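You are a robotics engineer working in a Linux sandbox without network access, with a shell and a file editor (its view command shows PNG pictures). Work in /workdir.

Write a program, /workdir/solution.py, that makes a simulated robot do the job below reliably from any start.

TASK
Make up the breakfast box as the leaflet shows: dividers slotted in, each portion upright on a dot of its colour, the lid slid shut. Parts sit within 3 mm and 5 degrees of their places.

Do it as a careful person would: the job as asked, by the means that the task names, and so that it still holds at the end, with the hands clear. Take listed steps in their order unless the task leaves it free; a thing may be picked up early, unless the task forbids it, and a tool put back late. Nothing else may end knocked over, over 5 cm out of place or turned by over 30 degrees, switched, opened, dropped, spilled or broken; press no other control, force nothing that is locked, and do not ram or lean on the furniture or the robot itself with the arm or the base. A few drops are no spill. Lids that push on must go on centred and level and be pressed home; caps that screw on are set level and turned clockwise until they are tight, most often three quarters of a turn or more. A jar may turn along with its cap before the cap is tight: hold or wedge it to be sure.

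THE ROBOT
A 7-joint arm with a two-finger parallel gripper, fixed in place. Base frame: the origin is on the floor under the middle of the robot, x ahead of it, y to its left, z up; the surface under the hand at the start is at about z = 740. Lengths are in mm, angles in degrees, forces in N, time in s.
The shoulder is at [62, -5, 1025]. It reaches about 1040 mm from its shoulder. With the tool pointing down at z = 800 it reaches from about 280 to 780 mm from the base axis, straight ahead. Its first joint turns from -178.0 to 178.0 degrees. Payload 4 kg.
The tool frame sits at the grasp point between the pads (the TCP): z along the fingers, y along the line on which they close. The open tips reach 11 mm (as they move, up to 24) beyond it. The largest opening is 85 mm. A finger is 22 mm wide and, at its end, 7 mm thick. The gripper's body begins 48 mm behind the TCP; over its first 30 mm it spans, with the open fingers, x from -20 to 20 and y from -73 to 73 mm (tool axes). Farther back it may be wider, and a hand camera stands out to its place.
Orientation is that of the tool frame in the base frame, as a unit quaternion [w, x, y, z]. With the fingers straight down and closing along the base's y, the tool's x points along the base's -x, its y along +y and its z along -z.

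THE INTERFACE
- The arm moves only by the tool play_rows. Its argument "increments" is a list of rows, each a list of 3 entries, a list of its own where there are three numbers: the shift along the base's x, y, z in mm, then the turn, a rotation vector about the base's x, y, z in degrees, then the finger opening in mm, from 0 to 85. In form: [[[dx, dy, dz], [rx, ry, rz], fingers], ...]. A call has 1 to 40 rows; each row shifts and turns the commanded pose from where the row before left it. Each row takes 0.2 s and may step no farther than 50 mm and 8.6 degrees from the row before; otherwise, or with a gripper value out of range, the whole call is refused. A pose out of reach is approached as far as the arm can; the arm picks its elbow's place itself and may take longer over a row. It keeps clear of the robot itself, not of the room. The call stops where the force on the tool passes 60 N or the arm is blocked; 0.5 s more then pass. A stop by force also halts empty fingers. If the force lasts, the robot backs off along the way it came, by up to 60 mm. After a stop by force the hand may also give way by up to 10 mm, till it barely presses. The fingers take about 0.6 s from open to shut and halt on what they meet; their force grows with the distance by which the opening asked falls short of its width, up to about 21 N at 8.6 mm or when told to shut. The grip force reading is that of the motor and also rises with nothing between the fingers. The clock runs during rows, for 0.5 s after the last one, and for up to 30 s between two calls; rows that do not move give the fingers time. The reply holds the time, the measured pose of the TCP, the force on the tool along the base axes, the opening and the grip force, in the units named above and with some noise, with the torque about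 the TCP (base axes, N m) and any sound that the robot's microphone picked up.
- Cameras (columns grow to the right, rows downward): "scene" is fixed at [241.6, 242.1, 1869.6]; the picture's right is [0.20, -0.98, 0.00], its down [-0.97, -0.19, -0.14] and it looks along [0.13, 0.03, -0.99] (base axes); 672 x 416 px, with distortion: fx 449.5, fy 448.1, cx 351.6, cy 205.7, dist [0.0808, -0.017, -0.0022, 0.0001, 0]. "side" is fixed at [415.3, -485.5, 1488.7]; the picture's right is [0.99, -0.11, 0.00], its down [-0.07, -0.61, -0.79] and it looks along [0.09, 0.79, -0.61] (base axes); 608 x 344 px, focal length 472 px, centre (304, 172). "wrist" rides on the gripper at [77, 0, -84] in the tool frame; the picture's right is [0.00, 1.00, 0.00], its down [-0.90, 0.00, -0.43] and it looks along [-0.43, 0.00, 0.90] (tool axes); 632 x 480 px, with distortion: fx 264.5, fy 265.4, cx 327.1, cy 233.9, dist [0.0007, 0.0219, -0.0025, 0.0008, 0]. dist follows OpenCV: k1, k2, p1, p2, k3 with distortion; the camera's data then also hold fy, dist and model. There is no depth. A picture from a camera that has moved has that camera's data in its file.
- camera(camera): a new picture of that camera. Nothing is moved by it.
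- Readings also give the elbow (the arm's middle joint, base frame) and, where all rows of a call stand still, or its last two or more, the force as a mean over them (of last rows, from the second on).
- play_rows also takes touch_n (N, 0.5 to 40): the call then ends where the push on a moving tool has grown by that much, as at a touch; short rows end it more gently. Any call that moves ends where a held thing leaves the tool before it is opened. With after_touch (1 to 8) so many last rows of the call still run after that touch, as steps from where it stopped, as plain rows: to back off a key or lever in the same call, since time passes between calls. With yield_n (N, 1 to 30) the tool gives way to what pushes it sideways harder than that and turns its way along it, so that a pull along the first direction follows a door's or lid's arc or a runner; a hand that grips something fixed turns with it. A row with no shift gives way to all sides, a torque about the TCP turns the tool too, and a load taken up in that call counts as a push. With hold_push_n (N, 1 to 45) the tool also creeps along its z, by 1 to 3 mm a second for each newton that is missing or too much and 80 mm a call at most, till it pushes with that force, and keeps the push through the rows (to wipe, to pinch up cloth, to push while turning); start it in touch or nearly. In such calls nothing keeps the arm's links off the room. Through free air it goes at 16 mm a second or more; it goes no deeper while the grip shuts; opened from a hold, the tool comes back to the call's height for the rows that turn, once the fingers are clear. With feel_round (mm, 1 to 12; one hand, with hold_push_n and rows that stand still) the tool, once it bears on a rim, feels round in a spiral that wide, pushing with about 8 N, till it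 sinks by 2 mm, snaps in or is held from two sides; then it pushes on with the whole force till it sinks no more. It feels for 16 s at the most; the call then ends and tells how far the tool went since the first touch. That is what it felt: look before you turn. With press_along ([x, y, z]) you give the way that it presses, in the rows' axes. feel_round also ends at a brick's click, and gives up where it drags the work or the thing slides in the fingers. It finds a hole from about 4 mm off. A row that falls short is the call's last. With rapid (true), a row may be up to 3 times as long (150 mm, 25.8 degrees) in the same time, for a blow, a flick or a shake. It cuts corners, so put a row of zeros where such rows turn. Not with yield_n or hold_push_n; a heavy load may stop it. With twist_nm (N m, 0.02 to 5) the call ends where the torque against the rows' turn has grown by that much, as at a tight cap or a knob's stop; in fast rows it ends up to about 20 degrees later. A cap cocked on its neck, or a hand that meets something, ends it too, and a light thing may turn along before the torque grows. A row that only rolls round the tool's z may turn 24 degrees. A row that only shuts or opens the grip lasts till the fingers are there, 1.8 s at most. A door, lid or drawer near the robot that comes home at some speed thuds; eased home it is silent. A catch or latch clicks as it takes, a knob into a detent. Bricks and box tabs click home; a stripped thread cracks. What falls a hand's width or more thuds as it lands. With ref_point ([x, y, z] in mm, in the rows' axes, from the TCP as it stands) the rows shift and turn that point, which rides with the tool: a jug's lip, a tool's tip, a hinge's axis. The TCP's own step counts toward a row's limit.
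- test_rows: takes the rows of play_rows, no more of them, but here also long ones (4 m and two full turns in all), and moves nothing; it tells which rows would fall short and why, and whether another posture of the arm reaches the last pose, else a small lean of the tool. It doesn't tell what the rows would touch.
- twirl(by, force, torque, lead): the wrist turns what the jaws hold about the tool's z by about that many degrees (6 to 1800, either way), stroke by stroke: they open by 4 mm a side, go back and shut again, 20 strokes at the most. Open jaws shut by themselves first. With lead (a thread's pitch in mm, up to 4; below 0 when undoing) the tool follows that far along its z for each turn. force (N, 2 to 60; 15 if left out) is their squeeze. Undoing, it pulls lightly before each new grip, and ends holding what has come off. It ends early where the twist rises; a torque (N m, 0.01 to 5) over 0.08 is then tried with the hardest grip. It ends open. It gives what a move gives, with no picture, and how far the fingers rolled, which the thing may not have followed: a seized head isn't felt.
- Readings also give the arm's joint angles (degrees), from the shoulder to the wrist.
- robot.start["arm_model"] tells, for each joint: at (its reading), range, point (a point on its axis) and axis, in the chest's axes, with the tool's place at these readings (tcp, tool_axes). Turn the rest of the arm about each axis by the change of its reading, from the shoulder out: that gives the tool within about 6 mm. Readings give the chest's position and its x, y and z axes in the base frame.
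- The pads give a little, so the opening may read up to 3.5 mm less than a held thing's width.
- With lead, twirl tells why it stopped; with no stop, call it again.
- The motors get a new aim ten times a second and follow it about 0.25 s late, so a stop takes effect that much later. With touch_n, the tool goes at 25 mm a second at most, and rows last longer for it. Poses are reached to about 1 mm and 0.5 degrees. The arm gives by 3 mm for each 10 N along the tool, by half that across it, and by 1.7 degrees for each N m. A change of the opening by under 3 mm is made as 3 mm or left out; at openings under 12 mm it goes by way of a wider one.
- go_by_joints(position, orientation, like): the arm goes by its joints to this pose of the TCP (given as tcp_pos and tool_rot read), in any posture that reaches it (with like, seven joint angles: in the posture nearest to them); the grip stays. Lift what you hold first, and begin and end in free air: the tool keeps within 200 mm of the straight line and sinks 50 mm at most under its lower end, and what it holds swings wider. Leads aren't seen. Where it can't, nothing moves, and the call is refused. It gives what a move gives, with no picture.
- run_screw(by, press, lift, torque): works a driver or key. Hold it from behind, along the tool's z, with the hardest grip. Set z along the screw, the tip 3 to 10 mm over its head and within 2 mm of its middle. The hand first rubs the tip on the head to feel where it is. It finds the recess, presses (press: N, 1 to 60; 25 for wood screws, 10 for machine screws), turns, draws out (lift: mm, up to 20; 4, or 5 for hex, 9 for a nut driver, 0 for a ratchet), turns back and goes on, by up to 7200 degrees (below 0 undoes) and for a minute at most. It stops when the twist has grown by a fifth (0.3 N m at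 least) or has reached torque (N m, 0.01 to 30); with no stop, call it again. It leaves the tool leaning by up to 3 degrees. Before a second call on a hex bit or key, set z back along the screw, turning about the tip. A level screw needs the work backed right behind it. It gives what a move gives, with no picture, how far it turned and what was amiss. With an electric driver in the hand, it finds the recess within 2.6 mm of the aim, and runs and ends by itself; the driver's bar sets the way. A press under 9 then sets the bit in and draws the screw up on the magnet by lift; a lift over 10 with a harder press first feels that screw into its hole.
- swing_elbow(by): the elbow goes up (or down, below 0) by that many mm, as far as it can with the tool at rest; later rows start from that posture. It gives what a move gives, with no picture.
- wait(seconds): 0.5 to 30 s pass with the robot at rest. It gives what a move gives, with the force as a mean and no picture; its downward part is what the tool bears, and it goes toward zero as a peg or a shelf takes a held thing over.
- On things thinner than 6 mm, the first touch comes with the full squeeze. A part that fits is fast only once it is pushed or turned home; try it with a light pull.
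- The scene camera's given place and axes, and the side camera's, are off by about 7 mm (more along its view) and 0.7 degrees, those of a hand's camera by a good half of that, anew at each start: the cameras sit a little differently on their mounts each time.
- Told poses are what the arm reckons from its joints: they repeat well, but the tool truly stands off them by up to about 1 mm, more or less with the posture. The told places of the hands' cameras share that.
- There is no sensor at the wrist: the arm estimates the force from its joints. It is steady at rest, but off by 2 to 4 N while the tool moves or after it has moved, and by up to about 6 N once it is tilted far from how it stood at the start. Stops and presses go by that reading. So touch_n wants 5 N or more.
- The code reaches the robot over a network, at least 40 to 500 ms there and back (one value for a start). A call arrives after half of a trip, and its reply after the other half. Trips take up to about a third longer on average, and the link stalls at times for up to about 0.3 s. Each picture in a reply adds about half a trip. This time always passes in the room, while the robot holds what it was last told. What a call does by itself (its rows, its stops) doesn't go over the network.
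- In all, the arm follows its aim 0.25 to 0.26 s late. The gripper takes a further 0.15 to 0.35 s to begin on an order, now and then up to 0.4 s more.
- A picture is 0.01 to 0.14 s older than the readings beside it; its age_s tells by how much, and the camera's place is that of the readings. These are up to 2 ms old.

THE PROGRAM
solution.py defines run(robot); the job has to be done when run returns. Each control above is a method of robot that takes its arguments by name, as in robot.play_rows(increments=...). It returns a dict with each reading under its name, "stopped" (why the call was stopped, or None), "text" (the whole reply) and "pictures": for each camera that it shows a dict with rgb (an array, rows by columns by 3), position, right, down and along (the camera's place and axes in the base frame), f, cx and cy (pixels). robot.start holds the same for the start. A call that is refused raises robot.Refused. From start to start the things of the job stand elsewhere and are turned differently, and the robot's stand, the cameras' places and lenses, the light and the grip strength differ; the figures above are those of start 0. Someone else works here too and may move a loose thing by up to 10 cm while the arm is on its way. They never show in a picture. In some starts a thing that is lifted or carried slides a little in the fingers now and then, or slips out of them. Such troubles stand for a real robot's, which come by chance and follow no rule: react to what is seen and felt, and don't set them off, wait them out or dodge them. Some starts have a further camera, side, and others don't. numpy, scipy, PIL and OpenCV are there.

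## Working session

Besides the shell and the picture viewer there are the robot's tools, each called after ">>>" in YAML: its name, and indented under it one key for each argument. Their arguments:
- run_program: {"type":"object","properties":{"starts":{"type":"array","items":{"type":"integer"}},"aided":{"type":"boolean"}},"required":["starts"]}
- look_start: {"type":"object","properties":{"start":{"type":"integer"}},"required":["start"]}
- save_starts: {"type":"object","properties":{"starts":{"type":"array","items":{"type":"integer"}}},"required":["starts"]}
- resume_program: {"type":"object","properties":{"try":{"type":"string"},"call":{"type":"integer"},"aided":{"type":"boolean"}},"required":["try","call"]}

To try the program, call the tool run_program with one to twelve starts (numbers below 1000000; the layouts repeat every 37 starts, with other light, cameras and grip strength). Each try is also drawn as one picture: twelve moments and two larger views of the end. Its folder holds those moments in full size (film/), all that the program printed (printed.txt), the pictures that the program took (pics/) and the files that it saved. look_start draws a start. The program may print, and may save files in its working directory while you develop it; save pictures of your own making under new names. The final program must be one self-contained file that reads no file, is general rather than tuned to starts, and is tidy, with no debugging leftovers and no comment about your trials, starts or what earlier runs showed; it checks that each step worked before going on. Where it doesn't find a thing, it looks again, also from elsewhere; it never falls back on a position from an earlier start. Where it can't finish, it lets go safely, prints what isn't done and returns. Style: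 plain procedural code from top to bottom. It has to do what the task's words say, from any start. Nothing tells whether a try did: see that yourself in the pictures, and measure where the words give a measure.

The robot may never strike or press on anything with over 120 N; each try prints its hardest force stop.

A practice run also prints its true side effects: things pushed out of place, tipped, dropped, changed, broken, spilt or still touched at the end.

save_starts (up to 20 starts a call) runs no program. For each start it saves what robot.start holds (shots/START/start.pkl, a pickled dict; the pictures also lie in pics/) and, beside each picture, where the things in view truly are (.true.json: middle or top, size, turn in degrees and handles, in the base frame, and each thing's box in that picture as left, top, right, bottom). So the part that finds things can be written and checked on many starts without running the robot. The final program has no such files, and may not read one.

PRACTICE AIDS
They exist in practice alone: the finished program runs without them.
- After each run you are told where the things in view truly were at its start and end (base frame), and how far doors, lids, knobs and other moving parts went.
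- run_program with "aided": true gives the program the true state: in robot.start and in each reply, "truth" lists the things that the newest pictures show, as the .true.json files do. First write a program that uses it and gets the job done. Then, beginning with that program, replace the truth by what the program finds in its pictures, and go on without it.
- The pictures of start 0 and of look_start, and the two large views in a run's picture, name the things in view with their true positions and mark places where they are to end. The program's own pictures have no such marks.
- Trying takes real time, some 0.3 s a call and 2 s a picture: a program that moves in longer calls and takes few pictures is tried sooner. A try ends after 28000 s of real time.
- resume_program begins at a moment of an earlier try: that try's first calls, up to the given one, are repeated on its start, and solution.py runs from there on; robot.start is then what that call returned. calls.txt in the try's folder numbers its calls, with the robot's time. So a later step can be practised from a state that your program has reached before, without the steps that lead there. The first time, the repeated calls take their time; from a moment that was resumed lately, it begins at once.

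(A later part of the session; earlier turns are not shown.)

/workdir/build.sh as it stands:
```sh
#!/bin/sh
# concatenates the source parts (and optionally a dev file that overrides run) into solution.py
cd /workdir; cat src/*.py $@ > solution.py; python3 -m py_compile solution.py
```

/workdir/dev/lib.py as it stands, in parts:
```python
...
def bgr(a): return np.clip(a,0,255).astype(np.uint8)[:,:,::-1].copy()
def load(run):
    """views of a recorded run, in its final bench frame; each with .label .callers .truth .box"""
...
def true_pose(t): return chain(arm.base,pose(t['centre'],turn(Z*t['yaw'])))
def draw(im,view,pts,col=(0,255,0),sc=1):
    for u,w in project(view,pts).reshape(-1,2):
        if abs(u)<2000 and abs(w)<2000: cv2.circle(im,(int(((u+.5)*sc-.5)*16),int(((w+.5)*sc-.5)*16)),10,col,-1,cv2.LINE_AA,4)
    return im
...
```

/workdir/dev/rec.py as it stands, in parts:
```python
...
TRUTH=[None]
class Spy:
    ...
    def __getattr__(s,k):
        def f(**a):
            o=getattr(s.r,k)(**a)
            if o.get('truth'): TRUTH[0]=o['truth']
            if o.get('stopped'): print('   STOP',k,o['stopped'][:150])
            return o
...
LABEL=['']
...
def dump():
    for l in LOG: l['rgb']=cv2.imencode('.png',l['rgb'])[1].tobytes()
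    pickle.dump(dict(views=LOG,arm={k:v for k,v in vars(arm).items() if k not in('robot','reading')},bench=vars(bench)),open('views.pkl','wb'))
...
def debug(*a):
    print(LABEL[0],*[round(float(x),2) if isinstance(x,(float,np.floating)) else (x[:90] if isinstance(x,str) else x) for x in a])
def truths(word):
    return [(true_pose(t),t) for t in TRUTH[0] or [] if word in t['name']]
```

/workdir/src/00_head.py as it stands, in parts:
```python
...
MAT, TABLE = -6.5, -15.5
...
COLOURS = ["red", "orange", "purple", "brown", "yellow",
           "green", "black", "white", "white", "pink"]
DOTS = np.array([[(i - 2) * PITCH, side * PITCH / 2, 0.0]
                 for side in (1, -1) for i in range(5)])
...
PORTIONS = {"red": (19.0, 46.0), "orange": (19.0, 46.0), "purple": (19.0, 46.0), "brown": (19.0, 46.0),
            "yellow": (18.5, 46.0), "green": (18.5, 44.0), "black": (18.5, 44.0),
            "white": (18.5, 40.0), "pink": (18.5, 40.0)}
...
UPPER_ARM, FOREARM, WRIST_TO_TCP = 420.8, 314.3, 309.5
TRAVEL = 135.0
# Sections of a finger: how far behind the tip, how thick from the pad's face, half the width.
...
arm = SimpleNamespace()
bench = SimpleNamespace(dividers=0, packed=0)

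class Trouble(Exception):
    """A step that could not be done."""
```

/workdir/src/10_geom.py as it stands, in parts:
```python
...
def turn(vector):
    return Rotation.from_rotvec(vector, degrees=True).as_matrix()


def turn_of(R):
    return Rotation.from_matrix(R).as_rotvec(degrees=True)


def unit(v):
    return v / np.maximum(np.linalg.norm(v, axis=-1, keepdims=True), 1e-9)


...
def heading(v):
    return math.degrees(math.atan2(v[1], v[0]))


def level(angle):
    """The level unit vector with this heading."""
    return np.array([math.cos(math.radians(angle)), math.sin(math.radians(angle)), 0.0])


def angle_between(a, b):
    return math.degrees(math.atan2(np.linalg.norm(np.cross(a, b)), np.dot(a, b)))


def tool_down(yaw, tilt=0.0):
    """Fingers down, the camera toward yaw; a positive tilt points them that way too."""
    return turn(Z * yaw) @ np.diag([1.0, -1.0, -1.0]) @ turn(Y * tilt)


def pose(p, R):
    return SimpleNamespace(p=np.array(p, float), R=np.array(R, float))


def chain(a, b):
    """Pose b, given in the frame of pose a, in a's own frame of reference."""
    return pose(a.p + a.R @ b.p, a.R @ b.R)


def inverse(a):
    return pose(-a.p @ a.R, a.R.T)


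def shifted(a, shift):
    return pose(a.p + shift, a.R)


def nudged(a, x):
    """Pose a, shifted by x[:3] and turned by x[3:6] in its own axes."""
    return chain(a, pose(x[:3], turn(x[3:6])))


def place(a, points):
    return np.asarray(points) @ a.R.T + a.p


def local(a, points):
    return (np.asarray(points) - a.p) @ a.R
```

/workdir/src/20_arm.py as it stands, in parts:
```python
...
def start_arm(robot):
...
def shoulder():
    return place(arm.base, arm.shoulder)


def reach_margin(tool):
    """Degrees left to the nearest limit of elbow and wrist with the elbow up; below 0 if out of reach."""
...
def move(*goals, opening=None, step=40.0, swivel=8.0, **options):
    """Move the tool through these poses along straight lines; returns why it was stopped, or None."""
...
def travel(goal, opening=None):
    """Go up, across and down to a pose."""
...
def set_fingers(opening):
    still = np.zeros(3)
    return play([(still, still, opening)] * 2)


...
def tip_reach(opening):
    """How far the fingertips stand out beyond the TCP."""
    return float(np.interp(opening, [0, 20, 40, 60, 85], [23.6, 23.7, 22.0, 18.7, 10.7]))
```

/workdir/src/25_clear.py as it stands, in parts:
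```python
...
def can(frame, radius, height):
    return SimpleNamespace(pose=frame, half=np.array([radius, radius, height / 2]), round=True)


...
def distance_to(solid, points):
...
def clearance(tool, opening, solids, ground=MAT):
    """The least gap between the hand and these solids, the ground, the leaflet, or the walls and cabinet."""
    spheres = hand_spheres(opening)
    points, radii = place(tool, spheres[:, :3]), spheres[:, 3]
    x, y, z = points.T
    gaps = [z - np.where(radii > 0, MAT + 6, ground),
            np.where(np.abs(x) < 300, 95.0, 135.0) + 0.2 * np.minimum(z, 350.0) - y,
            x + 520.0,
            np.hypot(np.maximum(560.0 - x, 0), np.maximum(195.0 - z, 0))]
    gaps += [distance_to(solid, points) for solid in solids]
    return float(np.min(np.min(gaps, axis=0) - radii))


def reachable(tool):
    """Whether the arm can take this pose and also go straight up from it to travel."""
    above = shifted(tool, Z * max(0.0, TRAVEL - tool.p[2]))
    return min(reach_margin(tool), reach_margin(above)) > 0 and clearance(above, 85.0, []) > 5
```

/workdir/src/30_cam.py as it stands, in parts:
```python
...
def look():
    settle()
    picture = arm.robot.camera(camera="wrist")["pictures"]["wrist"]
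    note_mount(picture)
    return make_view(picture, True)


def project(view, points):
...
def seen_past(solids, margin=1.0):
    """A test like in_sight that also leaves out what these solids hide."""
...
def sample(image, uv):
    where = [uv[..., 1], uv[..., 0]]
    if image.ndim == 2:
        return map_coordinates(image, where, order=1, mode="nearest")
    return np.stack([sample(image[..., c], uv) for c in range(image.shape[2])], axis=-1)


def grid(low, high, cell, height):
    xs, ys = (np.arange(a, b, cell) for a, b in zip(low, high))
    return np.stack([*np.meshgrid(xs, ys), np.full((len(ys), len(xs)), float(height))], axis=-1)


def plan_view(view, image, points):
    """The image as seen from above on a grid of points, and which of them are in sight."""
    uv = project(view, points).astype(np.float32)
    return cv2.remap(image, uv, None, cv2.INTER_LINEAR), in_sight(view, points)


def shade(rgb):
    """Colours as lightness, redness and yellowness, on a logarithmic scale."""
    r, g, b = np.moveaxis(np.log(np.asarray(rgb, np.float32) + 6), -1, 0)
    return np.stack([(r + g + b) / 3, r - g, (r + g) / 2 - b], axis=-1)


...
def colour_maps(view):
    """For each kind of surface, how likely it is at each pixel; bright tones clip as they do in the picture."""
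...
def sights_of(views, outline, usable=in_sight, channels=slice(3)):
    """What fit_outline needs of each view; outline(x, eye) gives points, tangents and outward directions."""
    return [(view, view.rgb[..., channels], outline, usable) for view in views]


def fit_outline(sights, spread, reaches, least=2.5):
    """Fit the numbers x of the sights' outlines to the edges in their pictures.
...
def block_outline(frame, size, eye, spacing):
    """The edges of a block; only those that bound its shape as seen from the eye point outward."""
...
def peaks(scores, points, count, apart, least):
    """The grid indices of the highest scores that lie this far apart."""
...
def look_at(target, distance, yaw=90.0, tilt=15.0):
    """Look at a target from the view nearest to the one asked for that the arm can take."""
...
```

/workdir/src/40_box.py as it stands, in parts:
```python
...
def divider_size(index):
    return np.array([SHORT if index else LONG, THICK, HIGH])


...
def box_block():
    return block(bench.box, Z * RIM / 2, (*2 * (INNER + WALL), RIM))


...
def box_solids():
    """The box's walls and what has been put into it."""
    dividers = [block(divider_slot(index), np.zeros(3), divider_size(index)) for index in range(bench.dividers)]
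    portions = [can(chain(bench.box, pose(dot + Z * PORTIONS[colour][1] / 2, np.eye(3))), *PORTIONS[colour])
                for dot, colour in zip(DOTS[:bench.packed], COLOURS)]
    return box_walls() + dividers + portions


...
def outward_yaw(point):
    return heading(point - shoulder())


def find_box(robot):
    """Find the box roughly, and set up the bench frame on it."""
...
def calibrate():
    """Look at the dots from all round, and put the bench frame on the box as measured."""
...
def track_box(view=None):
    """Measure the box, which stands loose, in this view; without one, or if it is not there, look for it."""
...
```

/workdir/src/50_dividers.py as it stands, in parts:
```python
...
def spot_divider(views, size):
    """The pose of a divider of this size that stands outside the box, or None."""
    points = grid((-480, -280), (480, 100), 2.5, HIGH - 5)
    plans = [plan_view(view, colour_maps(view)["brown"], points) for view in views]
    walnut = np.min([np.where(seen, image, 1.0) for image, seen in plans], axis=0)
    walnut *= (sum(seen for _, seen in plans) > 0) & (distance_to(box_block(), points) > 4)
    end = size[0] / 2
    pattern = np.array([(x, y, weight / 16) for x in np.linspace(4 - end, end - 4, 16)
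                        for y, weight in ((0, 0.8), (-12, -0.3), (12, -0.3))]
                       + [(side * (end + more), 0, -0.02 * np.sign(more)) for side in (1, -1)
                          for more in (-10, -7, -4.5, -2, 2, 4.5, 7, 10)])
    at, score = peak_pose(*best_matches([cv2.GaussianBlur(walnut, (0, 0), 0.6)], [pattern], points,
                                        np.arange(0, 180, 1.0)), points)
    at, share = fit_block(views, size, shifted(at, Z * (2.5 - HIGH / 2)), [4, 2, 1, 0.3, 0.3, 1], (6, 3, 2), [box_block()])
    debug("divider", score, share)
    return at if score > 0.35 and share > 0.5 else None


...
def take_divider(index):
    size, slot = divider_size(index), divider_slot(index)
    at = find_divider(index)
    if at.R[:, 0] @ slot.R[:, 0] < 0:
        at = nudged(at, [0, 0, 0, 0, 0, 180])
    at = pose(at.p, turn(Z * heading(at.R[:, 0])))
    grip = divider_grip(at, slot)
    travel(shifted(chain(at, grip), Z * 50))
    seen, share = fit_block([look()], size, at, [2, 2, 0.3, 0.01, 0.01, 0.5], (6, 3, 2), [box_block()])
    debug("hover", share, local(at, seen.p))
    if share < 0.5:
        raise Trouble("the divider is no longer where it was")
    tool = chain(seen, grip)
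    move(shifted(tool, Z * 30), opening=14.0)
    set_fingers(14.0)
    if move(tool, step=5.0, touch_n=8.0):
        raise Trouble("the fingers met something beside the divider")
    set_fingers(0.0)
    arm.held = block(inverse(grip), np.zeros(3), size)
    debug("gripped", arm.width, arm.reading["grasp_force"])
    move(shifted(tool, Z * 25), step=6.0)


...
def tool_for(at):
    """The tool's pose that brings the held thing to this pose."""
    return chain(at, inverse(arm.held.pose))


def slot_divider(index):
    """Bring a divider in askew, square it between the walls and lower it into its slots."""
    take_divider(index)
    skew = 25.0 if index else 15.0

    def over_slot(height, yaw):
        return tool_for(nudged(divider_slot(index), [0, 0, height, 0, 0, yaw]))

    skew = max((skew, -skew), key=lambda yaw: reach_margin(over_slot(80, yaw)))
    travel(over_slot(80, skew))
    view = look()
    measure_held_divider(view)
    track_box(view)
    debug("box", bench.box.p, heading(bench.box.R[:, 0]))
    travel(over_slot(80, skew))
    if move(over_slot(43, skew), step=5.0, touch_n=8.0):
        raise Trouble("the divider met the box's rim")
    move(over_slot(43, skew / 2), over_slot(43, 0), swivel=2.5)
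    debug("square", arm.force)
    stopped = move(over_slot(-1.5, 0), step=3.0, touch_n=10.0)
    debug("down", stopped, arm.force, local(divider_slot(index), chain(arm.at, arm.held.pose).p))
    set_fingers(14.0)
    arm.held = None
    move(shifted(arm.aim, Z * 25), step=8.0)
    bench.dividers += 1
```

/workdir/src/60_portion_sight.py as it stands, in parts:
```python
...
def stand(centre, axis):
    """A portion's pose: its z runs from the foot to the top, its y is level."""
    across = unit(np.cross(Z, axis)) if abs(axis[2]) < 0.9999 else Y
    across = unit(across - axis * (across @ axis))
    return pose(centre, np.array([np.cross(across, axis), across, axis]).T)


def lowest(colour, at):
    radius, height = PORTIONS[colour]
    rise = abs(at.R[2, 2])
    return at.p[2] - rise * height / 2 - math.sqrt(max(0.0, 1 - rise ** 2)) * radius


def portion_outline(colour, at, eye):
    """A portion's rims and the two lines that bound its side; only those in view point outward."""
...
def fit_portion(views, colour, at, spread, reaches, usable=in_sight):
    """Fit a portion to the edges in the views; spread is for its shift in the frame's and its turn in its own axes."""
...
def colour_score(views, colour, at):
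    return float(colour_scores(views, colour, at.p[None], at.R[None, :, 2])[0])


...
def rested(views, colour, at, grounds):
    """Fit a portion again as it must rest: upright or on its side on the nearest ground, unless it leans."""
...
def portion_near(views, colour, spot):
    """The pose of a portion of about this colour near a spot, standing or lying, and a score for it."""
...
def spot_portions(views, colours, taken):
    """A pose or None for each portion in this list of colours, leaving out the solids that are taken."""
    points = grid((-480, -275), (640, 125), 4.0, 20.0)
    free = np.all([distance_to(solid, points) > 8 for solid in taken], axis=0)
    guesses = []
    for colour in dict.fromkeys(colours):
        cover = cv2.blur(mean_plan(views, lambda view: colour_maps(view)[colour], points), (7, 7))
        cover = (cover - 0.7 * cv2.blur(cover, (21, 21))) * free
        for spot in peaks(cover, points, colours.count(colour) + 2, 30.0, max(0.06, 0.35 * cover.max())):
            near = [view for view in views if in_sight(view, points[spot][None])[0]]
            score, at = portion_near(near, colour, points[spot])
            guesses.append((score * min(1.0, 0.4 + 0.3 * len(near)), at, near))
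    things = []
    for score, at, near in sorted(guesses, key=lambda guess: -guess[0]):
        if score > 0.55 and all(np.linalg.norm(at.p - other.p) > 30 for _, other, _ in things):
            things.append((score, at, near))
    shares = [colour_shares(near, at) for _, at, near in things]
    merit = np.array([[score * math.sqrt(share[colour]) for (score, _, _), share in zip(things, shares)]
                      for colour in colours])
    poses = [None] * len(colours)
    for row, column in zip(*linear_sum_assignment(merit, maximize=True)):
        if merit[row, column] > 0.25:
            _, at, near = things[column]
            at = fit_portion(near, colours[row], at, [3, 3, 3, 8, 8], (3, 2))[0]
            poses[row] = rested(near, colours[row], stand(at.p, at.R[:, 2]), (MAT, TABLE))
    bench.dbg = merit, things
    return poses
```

>>> run_program:
  starts: [15]
  aided: true

```text
start 15: the program crashed; ended at 44 s after 30 calls; force stops 0; side effects: bb box is still touched; picture: runs/011_start15/film.png
truly, at the start (base frame, mm): long divider middle [406.0, 420.0, 770.0], turned -45.0 degrees; short divider middle [175.0, 688.0, 770.0], turned 45.0 degrees; short divider middle [204.0, 658.0, 770.0], turned 45.0 degrees; short divider middle [234.0, 629.0, 770.0], turned 45.0 degrees; short divider middle [264.0, 599.0, 770.0], turned 45.0 degrees; strawberry jam jar middle [726.0, 195.0, 772.0], turned -27.0 degrees; marmalade jar middle [712.0, 21.0, 759.0], turned -129.0 degrees; plum jam jar middle [662.0, 126.0, 772.0], turned 50.0 degrees; nut spread jar middle [537.0, 124.0, 772.0], turned -109.0 degrees; biscuit roll middle [682.0, 349.0, 772.0], turned 8.0 degrees; green tea tin middle [575.0, 57.0, 771.0], turned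 -145.0 degrees; ground coffee tin middle [742.0, 81.0, 762.0], turned -69.0 degrees; creamer tub middle [734.0, 305.0, 769.0], turned -126.0 degrees; creamer tub middle [764.0, 151.0, 769.0], turned -52.0 degrees; sugar drum middle [860.0, 176.0, 758.0], turned 50.0 degrees; sliding lid middle [339.0, 353.0, 760.0], turned -45.0 degrees
truly, at the end (base frame, mm): long divider middle [406.0, 420.0, 770.0], turned -45.0 degrees; short divider middle [175.0, 688.0, 770.0], turned 45.0 degrees; short divider middle [204.0, 658.0, 770.0], turned 45.0 degrees; short divider middle [234.0, 629.0, 770.0], turned 45.0 degrees; short divider middle [264.0, 599.0, 770.0], turned 45.0 degrees; strawberry jam jar middle [726.0, 195.0, 772.0], turned -27.0 degrees; marmalade jar middle [712.0, 21.0, 759.0], turned -129.0 degrees; plum jam jar middle [662.0, 126.0, 772.0], turned 50.0 degrees; nut spread jar middle [537.0, 124.0, 772.0], turned -109.0 degrees; biscuit roll middle [682.0, 349.0, 772.0], turned 8.0 degrees; green tea tin middle [575.0, 57.0, 771.0], turned -145.0 degrees; ground coffee tin middle [742.0, 81.0, 762.0], turned -69.0 degrees; creamer tub middle [734.0, 305.0, 769.0], turned -126.0 degrees; creamer tub middle [764.0, 151.0, 769.0], turned -52.0 degrees; sugar drum middle [860.0, 176.0, 758.0], turned 50.0 degrees; sliding lid middle [339.0, 353.0, 760.0], turned -45.0 degrees
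d0 divider 0.68 0.74
d0 hover 0.92 [ 0.01 -1.18  0.02]
   STOP play_rows stopped in row 3: the force on the tool changed by as much as was asked; the commanded pose now lies on the row's line, as far along as the tool got
Traceback (most recent call last):
  File "solution.py", line 1078, in run
    slot_divider(i)
    ~~~~~~~~~~~~^^^
  File "solution.py", line 871, in slot_divider
    take_divider(index)
    ~~~~~~~~~~~~^^^^^^^
  File "solution.py", line 848, in take_divider
    raise Trouble("the fingers met something beside the divider")
<run_path>.Trouble: the fingers met something beside the divider
```

View /workdir/runs/011_start15/film.png

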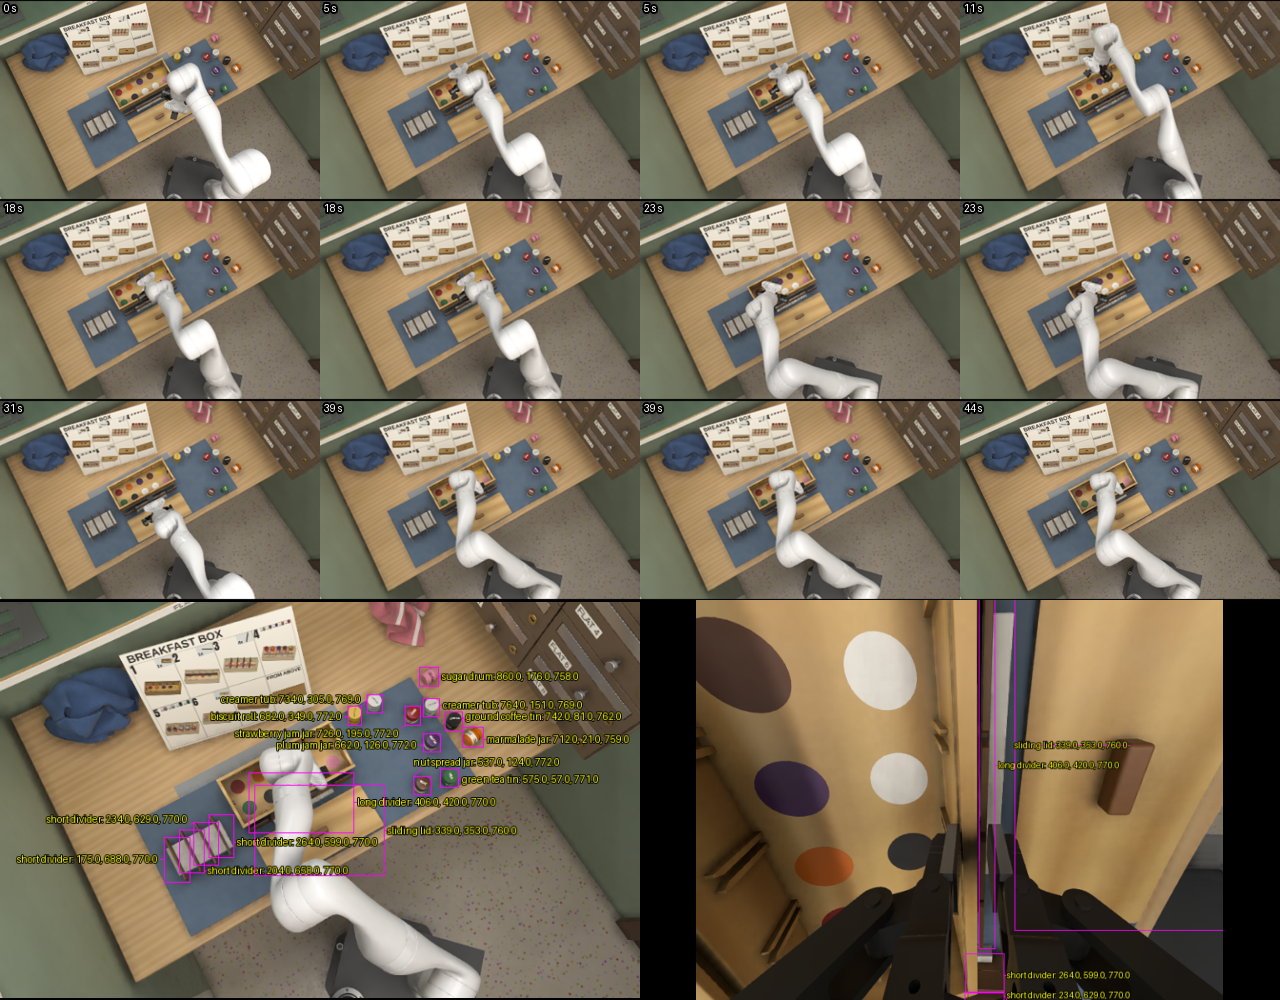

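```bash
cd /workdir; tail -8 runs/011_start15/calls.txt | cut -c1-400; ls runs/011_start15 runs/011_start15/film
```

```text
23 34.9 s wait
24 35.0 s camera
25 39.2 s play_rows
26 40.2 s wait
27 40.3 s camera
28 41.9 s play_rows
29 42.8 s play_rows
30 43.9 s play_rows
runs/011_start15:
calls.txt
film
film.png
pics
printed.txt
solution.py
views.pkl

runs/011_start15/film:
00_0s.png
01_5s.png
02_5s.png
03_11s.png
04_18s.png
05_18s.png
06_23s.png
07_23s.png
08_31s.png
09_39s.png
10_39s.png
11_44s.png
```

```bash
cd /workdir/dev; cat > t18.py <<'E'
from lib import *
V=load('011_start15'); bench.box=pose(np.zeros(3),np.eye(3))
D=[v for v in V if v.label=='d0']
f=spot_divider(D[:2],divider_size(0)); print(f.p,turn_of(f.R),[true_pose(t).p for t in V[0].truth if 'long' in t['name']],arm.camera_error)
ims=[]
for v in D:
    print(v.tool.p,v.camera.p)
    im=bgr(v.rgb); o=block_outline(f,divider_size(0),v.camera.p,8); draw(im,v,o[0][o[2].any(1)]); ims.append(im)
ims.append(np.uint8(np.dstack([colour_maps(D[0])['brown']]*3)*255))
cv2.imwrite('/workdir/v/a.png',np.vstack([np.hstack(ims[:2]),np.hstack(ims[2:4])]))
E
python3 t18.py
```

```text
divider 0.68 0.74
[  0.24 -98.77  14.93] [ 0.27 -0.05  0.03] [array([  0.62, -98.54,  15.58])] [-2.77 -1.04 10.32 -0.32 -0.15  0.43]
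[ -20.73 -207.6   212.66] [ -22.79 -163.79  307.91]
[  -1.13 -165.95  188.97] [  14.14 -116.27  280.04]
[-16.27 -99.19  93.75] [ 57.32 -96.6  168.41]
```

View /workdir/v/a.png

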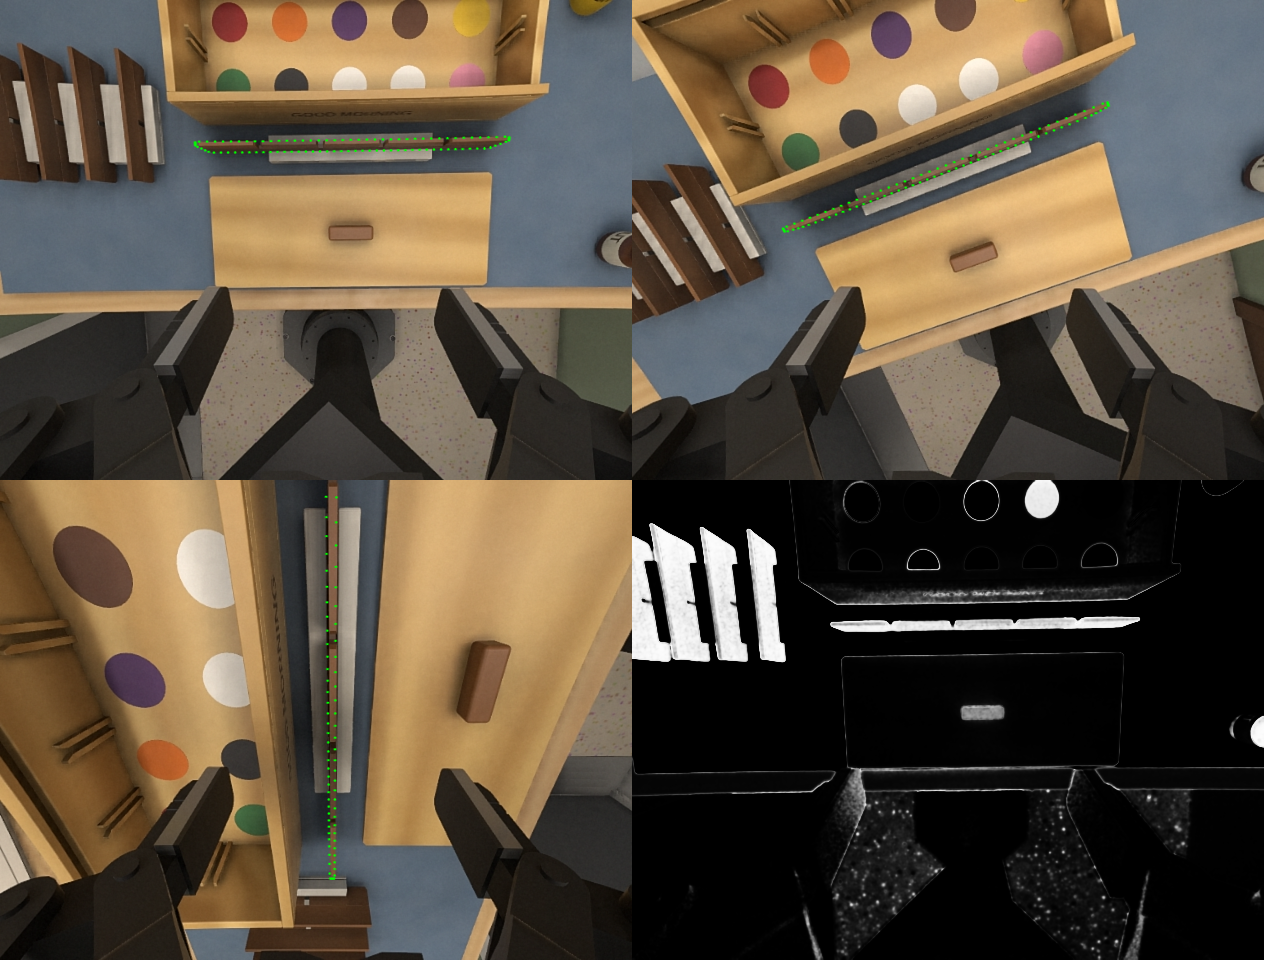

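```bash
cd /workdir; python3 - <<'E'
p='src/50_dividers.py'; s=open(p).read()
s=s.replace("travel(shifted(chain(at, grip), Z * 50))","travel(shifted(chain(at, grip), Z * 60))")
s=s.replace('''    move(shifted(tool, Z * 30), opening=14.0)
    set_fingers(14.0)
    if move(tool, step=5.0, touch_n=8.0):''','''    set_fingers(14.0)
    move(shifted(tool, Z * 60), shifted(tool, Z * 35), step=15.0)
    if move(tool, step=5.0, touch_n=8.0):''')
open(p,'w').write(s)
E
cat > dev/d2.py <<'E'
def run(robot):
    robot=Spy(robot)
    try:
        start_arm(robot)
        find_box(robot)
        LABEL[0]='cal'; calibrate()
        for i in range(5):
            LABEL[0]=f'd{i}'
            slot_divider(i)
        LABEL[0]='end'
        track_box()
        debug(bench.box.p,heading(bench.box.R[:,0]))
        for p,t in truths('divider'): debug(local(bench.box,p.p),t['tilt'])
    except Trouble as e: print('TROUBLE',e)
    finally:
        dump()
E
./build.sh dev/rec.py dev/d2.py
```

```text
(no output)
```

>>> run_program:
  starts: [15]
  aided: true

```text
start 15: the program ran to its end; ended at 206 s after 136 calls; force stops 0; side effects: none; picture: runs/012_start15/film.png
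truly, at the start (base frame, mm): long divider middle [406.0, 420.0, 770.0], turned -45.0 degrees; short divider middle [175.0, 688.0, 770.0], turned 45.0 degrees; short divider middle [204.0, 658.0, 770.0], turned 45.0 degrees; short divider middle [234.0, 629.0, 770.0], turned 45.0 degrees; short divider middle [264.0, 599.0, 770.0], turned 45.0 degrees; strawberry jam jar middle [726.0, 195.0, 772.0], turned -27.0 degrees; marmalade jar middle [712.0, 21.0, 759.0], turned -129.0 degrees; plum jam jar middle [662.0, 126.0, 772.0], turned 50.0 degrees; nut spread jar middle [537.0, 124.0, 772.0], turned -109.0 degrees; biscuit roll middle [682.0, 349.0, 772.0], turned 8.0 degrees; green tea tin middle [575.0, 57.0, 771.0], turned -145.0 degrees; ground coffee tin middle [742.0, 81.0, 762.0], turned -69.0 degrees; creamer tub middle [734.0, 305.0, 769.0], turned -126.0 degrees; creamer tub middle [764.0, 151.0, 769.0], turned -52.0 degrees; sugar drum middle [860.0, 176.0, 758.0], turned 50.0 degrees; sliding lid middle [339.0, 353.0, 760.0], turned -45.0 degrees
truly, at the end (base frame, mm): long divider middle [476.0, 490.0, 772.0], turned -45.0 degrees; short divider middle [454.0, 513.0, 772.0], turned 45.0 degrees; short divider middle [499.0, 468.0, 772.0], turned 45.0 degrees; short divider middle [544.0, 422.0, 772.0], turned 45.0 degrees; short divider middle [408.0, 559.0, 772.0], turned 45.0 degrees; strawberry jam jar middle [726.0, 195.0, 772.0], turned -27.0 degrees; marmalade jar middle [712.0, 21.0, 759.0], turned -129.0 degrees; plum jam jar middle [662.0, 126.0, 772.0], turned 50.0 degrees; nut spread jar middle [537.0, 124.0, 772.0], turned -109.0 degrees; biscuit roll middle [682.0, 349.0, 772.0], turned 8.0 degrees; green tea tin middle [575.0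, 57.0, 771.0], turned -145.0 degrees; ground coffee tin middle [742.0, 81.0, 762.0], turned -69.0 degrees; creamer tub middle [734.0, 305.0, 769.0], turned -126.0 degrees; creamer tub middle [764.0, 151.0, 769.0], turned -52.0 degrees; sugar drum middle [860.0, 176.0, 758.0], turned 50.0 degrees; sliding lid middle [339.0, 353.0, 760.0], turned -45.0 degrees
d0 divider 0.7 0.73
d0 hover 0.92 [ 3.01 -1.11 -0.07]
d0 gripped 3.9 25.8
d0 held 0.74 [-0.08 -0.1  -0.06] [0.03 0.01 0.64]
d0 box [-0.1  -0.62  0.  ] -0.18
d0 square [ 1.85 -0.68 -0.7 ]
   STOP play_rows stopped in row 9: the force on the tool changed by as much as was asked; the commanded pose now lies on the row's line, as far along as the tool got
d0 down stopped in row 9: the force on the tool changed by as much as was asked; the commanded pos [3.39 0.61 0.  ] [ 1.53  0.47 28.35]
d1 divider 0.74 0.82
d1 hover 0.82 [0.16 0.03 0.05]
d1 gripped 3.9 26.0
d1 held 0.52 [ 0.25 -0.25 -0.03] [ 0.01 -0.06  0.43]
d1 box [-0.19 -0.78  0.  ] 0.05
d1 square [-0.21 -0.07  0.7 ]
d1 down None [-0.42 -0.43  2.  ] [ 0.25  0.49 -1.5 ]
d2 divider 0.72 0.84
d2 hover 0.77 [-1.02 -0.34  0.01]
d2 gripped 3.9 25.6
d2 held 0.69 [-0.17 -0.18 -0.02] [ 0.   -0.04  0.44]
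d2 box [-0.11  0.14  0.  ] 0.01
d2 square [-0.06 -1.2   0.4 ]
d2 down None [-0.35 -0.36  1.7 ] [-0.15  0.4  -0.77]
d3 divider 0.64 0.72
d3 hover 0.79 [-0.83 -0.17 -0.02]
d3 gripped 3.9 26.7
d3 held 0.62 [ 0.02 -0.16  0.  ] [-0.01 -0.01  0.41]
d3 box [0.31 0.73 0.  ] -0.07
d3 square [-0.97 -1.71  1.  ]
d3 down None [-0.55 -1.    3.4 ] [ 0.21  0.52 -0.3 ]
d4 divider 0.58 0.9
d4 hover 0.82 [-0.34  0.28  0.09]
d4 gripped 3.9 25.8
d4 held 0.64 [-0.24 -0.2  -0.01] [-0.   -0.02  0.49]
d4 box [-0.44  1.3   0.  ] -0.05
d4 square [-0.99 -0.29  0.6 ]
d4 down None [ 0.58 -1.55  1.1 ] [-0.   -0.19 -2.21]
end [-0.25  0.73  0.  ] -0.0
end [-0.32 -0.27 18.02] 0
end [-32.15   0.04  18.02] 0
end [31.49  0.83 18.02] 0
end [95.84  0.91 18.02] 0
end [-97.19  -0.76  18.02] 0
```

```bash
cd /workdir/dev; cat > t19.py <<'E'
from lib import *
V=load('012_start15')
H=[v for v in V if v.width<10]
ims=[bgr(v.rgb) for v in (H[0],H[1],H[3],V[-1])]
cv2.imwrite('/workdir/v/a.png',np.vstack([np.hstack(ims[:2]),np.hstack(ims[2:4])]))
E
python3 t19.py
```

```text
(no output)
```

View /workdir/v/a.png

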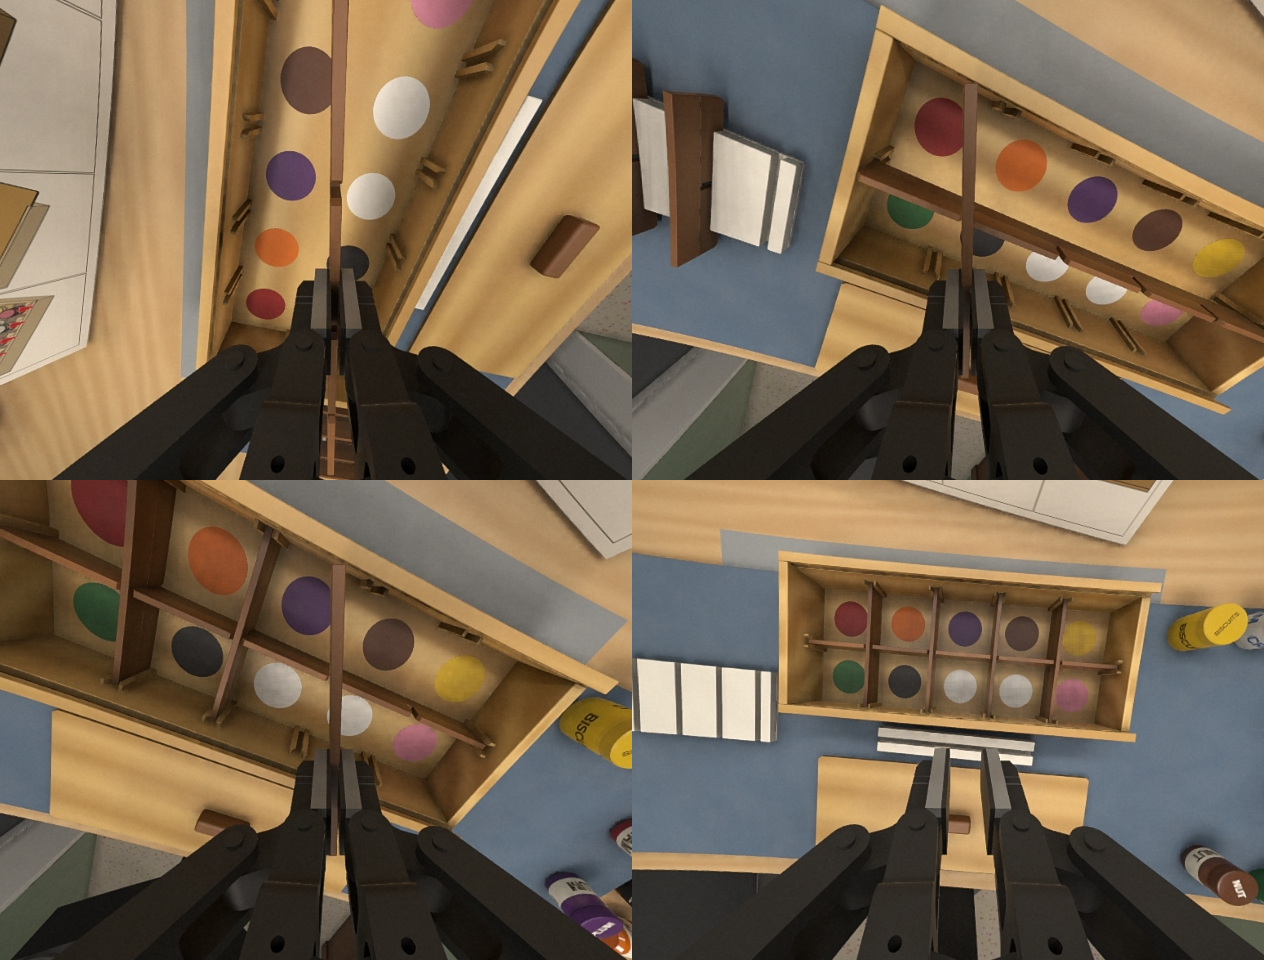

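```bash
cd /workdir; python3 - <<'E'
p='src/00_head.py'; s=open(p).read()
s=s.replace("TRAVEL = 135.0","TRAVEL = 124.0").replace("bench = SimpleNamespace(dividers=0, packed=0)","bench = SimpleNamespace(dividers=0, packed=0, portions=[None] * len(COLOURS))")
open(p,'w').write(s)
p='src/25_clear.py'; s=open(p).read()
s=s.replace("np.where(radii > 0, MAT + 6, ground)","np.where(radii > 0, MAT + 20, ground)")
open(p,'w').write(s)
p='src/60_portion_sight.py'; s=open(p).read()
s=s.replace("    bench.dbg = merit, things\n","")
s+='''def lettering(views, colour, at, end):
    """The contrast of fine detail on one end's face (1 top, -1 foot), or None if no view shows it."""
    radius, height = PORTIONS[colour]
    face = place(at, grid((-12, -12), (12.1, 12.1), 0.8, end * height / 2))
    inner = np.linalg.norm(face - face.mean(axis=(0, 1)), axis=-1) < 11
    others = [solid for solid in portion_solids() if np.linalg.norm(solid.pose.p - at.p) > 10]
    contrasts = []
    for view in views:
        if unit(view.camera.p - at.p) @ at.R[:, 2] * end > 0.45 and seen_past(others)(view, face[inner]).all():
            tone = shade(sample(view.rgb, project(view, face)))[..., 0]
            detail = cv2.GaussianBlur(tone, (0, 0), 0.7) - cv2.GaussianBlur(tone, (0, 0), 2.5)
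            contrasts.append(float(detail[inner].std()))
    return max(contrasts, default=None)


def portion_solids(but=None):
    """The portions that are still outside the box."""
    return [can(at, *PORTIONS[COLOURS[index]]) for index, at in enumerate(bench.portions)
            if at and index >= bench.packed and index != but]


def survey():
    """Find the portions that are not yet packed, looking farther round while one is missing."""
    views = []
    for spots in ([(300, -140), (440, -150), (450, 0), (320, 0)], [(520, -70), (230, -60), (370, -70)],
                  [(130, -200), (-80, -200), (-280, -190), (-330, -60), (-200, -120)]):
        views += [look_at((x, y, 15), 330.0, 90.0 if x < 400 else 60.0, 25.0) for x, y in spots]
        bench.portions[bench.packed:] = spot_portions(views, COLOURS[bench.packed:], [box_block()])
        if all(bench.portions[bench.packed:]):
            return


def inspect(index):
    """Measure a portion and its neighbours from close by; returns the views."""
    spot = bench.portions[index].p
    ahead = outward_yaw(spot)
    views = [look_at(spot + side * level(ahead + 90), 215.0, ahead, 30.0) for side in (55, -55)]
    for other in range(bench.packed, len(COLOURS)):
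        at, colour = bench.portions[other], COLOURS[other]
        if at and np.linalg.norm(at.p - spot) < 90:
            score, seen = portion_near(views, colour, at.p)
            debug("inspect", other, score, seen and seen.p - at.p)
            if score < 0.6:
                bench.portions[index] = None
                raise Trouble(f"the {colour} portion is no longer where it was")
            bench.portions[other] = rested(views, colour, seen, (MAT, TABLE))
    return views


def turned_over(at):
    return stand(at.p, -at.R[:, 2])


def find_top(index, views):
    """Tell a lying portion's top from its foot: only the top is lettered."""
    at, colour = bench.portions[index], COLOURS[index]
    if abs(at.R[2, 2]) > 0.5:
        return at if at.R[2, 2] > 0 else turned_over(at)
    if at.R[:, 2] @ level(outward_yaw(at.p)) < 0:
        at = turned_over(at)
    views = views + [look_at(at.p - 60 * at.R[:, 2], 170.0, heading(at.R[:, 2]), 35.0)]
    foot, top = (lettering(views, colour, at, end) for end in (-1, 1))
    debug("lettering", foot, top)
    return at


'''
open(p,'w').write(s)
E
cat > src/70_portions.py <<'E'
# ------------------------------------------------------ packing the portions

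def dot_place(index):
    return chain(bench.box, pose(DOTS[index] + Z * PORTIONS[COLOURS[index]][1] / 2, np.eye(3)))


def portion_grips(colour):
    """The ways to hold a portion, as the tool's pose on it and the width held: by its sides, or by its ends."""
    radius, height = PORTIONS[colour]
    grips = []
    for slant in range(-180, 180, 5):
        R = tool_down(0.0, slant)
        along = -R[2, 2] * abs(R[2, 2]) * (35.0 - height / 2)
        grips.append((pose(Z * along + R[:, 2] * (9.0 - tip_reach(2 * radius)), R), 2 * radius))
    for roll in (90, -90):
        R = turn(X * roll) @ tool_down(0.0)
        grips.append((pose(R[:, 2] * (5.0 - tip_reach(height)), R), height))
    return grips


def best_hold(colour, at, grip, opening, solids):
    """The best tool pose for this grip on a portion, turned any way about its axis, or None."""
    holds = []
    for spin in range(0, 360, 15):
        tool = chain(nudged(at, [0, 0, 0, 0, 0, spin]), grip)
        tilt = angle_between(tool.R[:, 2], -Z)
        if tilt < 62 and abs(tool.R[2, 1]) < 0.2 and reachable(tool):
            room = min(clearance(shifted(tool, Z * up), opening, solids, min(MAT, lowest(colour, at)) - 1)
                       for up in (0.0, 14.0, 32.0))
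            merit = min(room, 6.0) + 0.08 * min(reach_margin(tool), 15.0) - 0.02 * tilt
            holds += [SimpleNamespace(tool=tool, room=room, merit=merit)] * (room > 0.3)
    return max(holds, key=lambda hold: hold.merit, default=None)


def obstacles(but):
    return box_solids() + portion_solids(but)


def picks_of(index):
    """The grips with which a portion can be taken from where it is: (grip, width, hold)."""
    colour, solids = COLOURS[index], obstacles(index)
    options = [(grip, width, best_hold(colour, bench.portions[index], grip, width + 5, solids))
               for grip, width in portion_grips(colour)]
    return [option for option in options if option[2]]


def best_plan(index, picks, targets):
    """The best way to take a portion and set it down at one of these poses, or None."""
    solids, plans = obstacles(index), []
    for target, (grip, width, pick) in itertools.product(targets, picks):
        put = best_hold(COLOURS[index], target, grip, width + RELEASE, solids)
        if put:
            plans.append(SimpleNamespace(index=index, pick=pick, width=width, target=target,
                                         merit=pick.merit + 2 * put.merit))
    return max(plans, key=lambda plan: plan.merit, default=None)


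def free_spots():
    """Bare places on the mat, first those on the portions' side of the box."""
    for x, y in ((310, -100), (-280, -150)):
        views = [look_at((x + more, y, 0), 330.0, 90.0, 20.0) for more in (-40, 40)]
        points = grid((x - 150, y - 170), (x + 170, y + 190), 4.0, MAT)
        bare = np.max([np.prod(plan_view(view, colour_maps(view)["mat"], points), axis=0) for view in views], axis=0)
        room = 4.0 * cv2.distanceTransform(np.pad(np.uint8(cv2.blur(bare, (3, 3)) > 0.4), 1), cv2.DIST_L2, 5)[1:-1, 1:-1]
        for solid in obstacles(None):
            room = np.minimum(room, distance_to(solid, points + Z * 20))
        for spot in peaks(room, points, 3, 50.0, 52.0):
            yield points[spot]


def plan_aside(index, spot, picks):
    """A way to set a portion down on a bare spot: upright, or else lying so that it can be stood up next."""
    colour = COLOURS[index]
    radius, height = PORTIONS[colour]
    plan = best_plan(index, picks, [stand(spot + Z * height / 2, Z)])
    if plan:
        return plan
    lying = [stand(spot + Z * radius, level(angle)) for angle in range(0, 360, 20)]
    slanted = [(grip, width) for grip, width in portion_grips(colour) if 0.6 < -grip.R[2, 2] < 0.72]
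    handy = [at for at in lying if any(best_hold(colour, at, grip, width + 16, obstacles(index)) for grip, width in slanted)]
    return best_plan(index, picks[::2], handy) or best_plan(index, picks, handy) or best_plan(index, picks[::2], lying)


def plan_move(index):
    """The next move that brings a portion nearer to its dot: there at once, upright first, or a neighbour away."""
    picks = picks_of(index)
    plan = best_plan(index, picks, [dot_place(index)])
    if plan:
        return plan
    here = bench.portions[index].p
    others = [other for other in range(index + 1, len(COLOURS))
              if bench.portions[other] and np.linalg.norm(bench.portions[other].p - here) < 90]
    for mover in [index] + sorted(others, key=lambda other: np.linalg.norm(bench.portions[other].p - here)):
        picks = picks if mover == index else picks_of(mover)
        for spot in free_spots() if picks else ():
            plan = plan_aside(mover, spot, picks)
            if plan:
                return plan
    raise Trouble(f"there is no way to take the {COLOURS[index]} portion")


def take_portion(plan):
    colour, at = COLOURS[plan.index], bench.portions[plan.index]
    grip = chain(inverse(at), plan.pick.tool)
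    travel(shifted(plan.pick.tool, Z * 70), opening=85.0)
    view = look()
    lying = abs(at.R[2, 2]) < 0.5
    seen, share = fit_portion([view], colour, at, [2, 2, 0.2, 2 if lying else 0.2, 0.2], (8, 4, 2),
                              seen_past(portion_solids(plan.index), -3.0))
    debug("hover", share, colour_score([view], colour, seen), seen.p - at.p, "room", plan.pick.room, "tilt", angle_between(plan.pick.tool.R[:, 2], -Z))
    if share < 0.4 or np.linalg.norm(seen.p - at.p) > 5:
        bench.portions[plan.index] = None
        raise Trouble(f"the {colour} portion is no longer where it was")
    tool = chain(seen, grip)
    set_fingers(plan.width + 5 + min(plan.pick.room, 12.0))
    move(shifted(tool, Z * 70), shifted(tool, Z * 38), step=15.0)
    if move(tool, step=5.0, touch_n=8.0):
        raise Trouble(f"the fingers met something beside the {colour} portion")
    set_fingers(plan.width - 10)
    debug("gripped", arm.width, arm.reading["grasp_force"])
    if abs(arm.width - plan.width) > 4.5:
        raise Trouble(f"the {colour} portion was missed")
    arm.held = can(inverse(grip), *PORTIONS[colour])
    move(shifted(tool, Z * 25), step=6.0)


def measure_held_portion(colour, view):
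    """Fit the held portion, which can only shift and swing between the pads."""
    held = arm.held.pose

    def slid(x):
        return pose(held.p + [x[0], x[1], x[2]], turn([x[3], x[4], 0]) @ held.R)

    x, share = fit_outline(sights_of([view], lambda x, eye: portion_outline(colour, chain(view.tool, slid(x)), eye)),
                           [2, 0.7, 2, 0.3, 3], (10, 5, 3, 2))
    debug("held", share, x)
    if share < 0.35:
        raise Trouble(f"the {colour} portion is not seen in the hand")
    arm.held.pose = slid(x)


def put_portion(plan):
    colour, packing = COLOURS[plan.index], distance_to(box_block(), plan.target.p) < 0
    measure_held_portion(colour, look())
    put = best_hold(colour, plan.target, inverse(arm.held.pose), plan.width + RELEASE, obstacles(plan.index))
    if not put:
        raise Trouble(f"the {colour} portion lies badly in the hand")
    spun = chain(inverse(plan.target), chain(put.tool, arm.held.pose))
    travel(shifted(put.tool, Z * 75))
    view = look()
    measure_held_portion(colour, view)
    if packing:
        track_box(view)
        debug("box", bench.box.p, heading(bench.box.R[:, 0]), "room", put.room, "tilt", angle_between(put.tool.R[:, 2], -Z))
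    target = chain(dot_place(plan.index) if packing else plan.target, spun)
    tool = tool_for(target)
    travel(shifted(tool, Z * 75))
    move(shifted(tool, Z * 42), step=12.0)
    stopped = move(shifted(tool, -Z * 1.0), step=4.0, touch_n=8.0)
    debug("down", stopped, arm.force, arm.at.p - tool.p)
    set_fingers(plan.width + RELEASE)
    arm.held = None
    bench.portions[plan.index] = target
    move(shifted(arm.aim, Z * 40), step=6.0)


def pack(index):
    for _ in range(6):
        if not bench.portions[index]:
            survey()
        if not bench.portions[index]:
            raise Trouble(f"the {COLOURS[index]} portion was not found")
        bench.portions[index] = find_top(index, inspect(index))
        debug_truth(index)
        plan = plan_move(index)
        take_portion(plan)
        put_portion(plan)
        if distance_to(box_block(), plan.target.p) < 0:
            bench.packed += 1
            return
    raise Trouble(f"the {COLOURS[index]} portion could not be packed")


E
sed -i 's/^JARS = .*/&\nRELEASE = 3.5/' src/00_head.py
cat >> dev/rec.py <<'E'
NAMES={'stra':'red','marm':'orange','plum':'purple','nut ':'brown','bisc':'yellow','gree':'green','grou':'black','crea':'white','suga':'pink'}
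def debug_truth(i):
    at=bench.portions[i]; c=[(np.linalg.norm(true_pose(t).p-at.p),true_pose(t).p,t['tilt']) for t in TRUTH[0] or [] if NAMES.get(t['name'][:4])==COLOURS[i]]
    if c: _,p,t=min(c,key=lambda a:a[0]); debug('at',at.p,'err',at.p-p,'tilt',angle_between(at.R[:,2],Z),t)
E
cat >> dev/lib.py <<'E'
def debug_truth(i): pass
E
cat > dev/t20.py <<'E'
from lib import *
import time
V=load('012_start15'); bench.dividers=5; bench.packed=0; bench.portions=[None]*10
for i in (0,2,4,5,7,9):
    bench.packed=i; c=COLOURS[i]; t=time.time(); out=[]
    for grip,w in portion_grips(c):
        h=best_hold(c,dot_place(i),grip,w+RELEASE,obstacles(i))
        if h: out.append(f'{math.degrees(math.atan2(grip.R[0,2],-grip.R[2,2])):.0f}:{heading(h.tool.R[:,0]):.0f}/{h.room:.1f}')
    print(i,round(time.time()-t,1),' '.join(out))
print(shoulder())
E
cd dev; python3 t20.py
```

```text
0 0.5 -25:-45/0.4 -20:-45/0.4 -15:-45/0.9 -10:-45/0.8 -5:-45/0.8 5:135/0.8 10:135/0.8 15:135/0.9 20:135/0.4 25:135/0.4
2 0.6 -25:-45/0.4 -20:-45/0.4 -15:-45/0.9 -10:-135/0.8 -5:-135/0.8 0:135/0.8 5:45/0.8 10:45/0.8 15:135/0.9 20:135/0.4 25:135/0.4
4 0.7 -25:-135/0.8 -20:-135/0.8 -15:-135/1.2 -10:-135/1.2 -5:-135/1.2 0:45/1.2 5:45/1.2 10:45/1.2 15:45/1.2 20:45/0.8 25:45/0.8
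5 0.9 -20:45/0.8 -15:45/1.2 -10:45/1.2 -5:45/1.2 0:45/1.2 5:-135/1.2 10:-135/1.2 15:-135/1.2 20:-135/0.8
7 1.0 -20:45/0.8 -15:45/1.2 -10:45/1.2 -5:45/1.2 0:45/1.2 5:-135/1.2 10:-135/1.2 15:-135/1.2 20:-135/0.8
9 1.2 -20:135/0.8 -15:135/1.2 -10:135/1.2 -5:135/1.2 0:45/1.2 5:-45/1.2 10:-45/1.2 15:-45/1.2 20:-45/0.8
[  59.48 -639.35  270.72]
```

```bash
cd /workdir; sed -i 's/(35.0 - height \/ 2)/(36.5 - height \/ 2)/' src/70_portions.py
python3 - <<'E'
p='/workdir/src/50_dividers.py'; s=open(p).read()
s=s.replace("[2, 2, 0.3, 0.01, 0.01, 0.5], (6, 3, 2)","[2 if index else 0.01, 2, 0.3, 0.01, 0.01, 0.5], (6, 3, 2)")
s=s.replace("over_slot(80, ","over_slot(76, ").replace("step=3.0, touch_n=10.0","step=3.0, touch_n=14.0")
s=s.replace('''    debug("divider", score, share)\n''','').replace('''    debug("square", arm.force)\n''','').replace('''    debug("gripped", arm.width, arm.reading["grasp_force"])\n''','').replace('''    debug("hover", share, local(at, seen.p))\n''','').replace('''    debug("box", bench.box.p, heading(bench.box.R[:, 0]))\n''','')
open(p,'w').write(s)
E
cat > dev/d2.py <<'E'
def run(robot):
    robot=Spy(robot)
    try:
        start_arm(robot)
        find_box(robot)
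        LABEL[0]='cal'; calibrate()
        for i in range(5):
            LABEL[0]=f'd{i}'
            slot_divider(i)
        for i in range(10):
            LABEL[0]=f'p{i}'
            pack(i)
        LABEL[0]='end'
        track_box()
        debug(bench.box.p,heading(bench.box.R[:,0]))
        for p,t in truths(''):
            q=local(bench.box,p.p)
            if NAMES.get(t['name'][:4]): debug(t['name'][:6],min((q-d for d in DOTS),key=np.linalg.norm),t['tilt'])
    except Trouble as e: print('TROUBLE',e)
    finally:
        dump()
E
sed -i "s/o\['stopped'\]\[:150\]/o['stopped'][:70]/; s/x\[:90\]/x[:40]/" dev/rec.py
./build.sh dev/rec.py dev/d2.py
```

```text
(no output)
```

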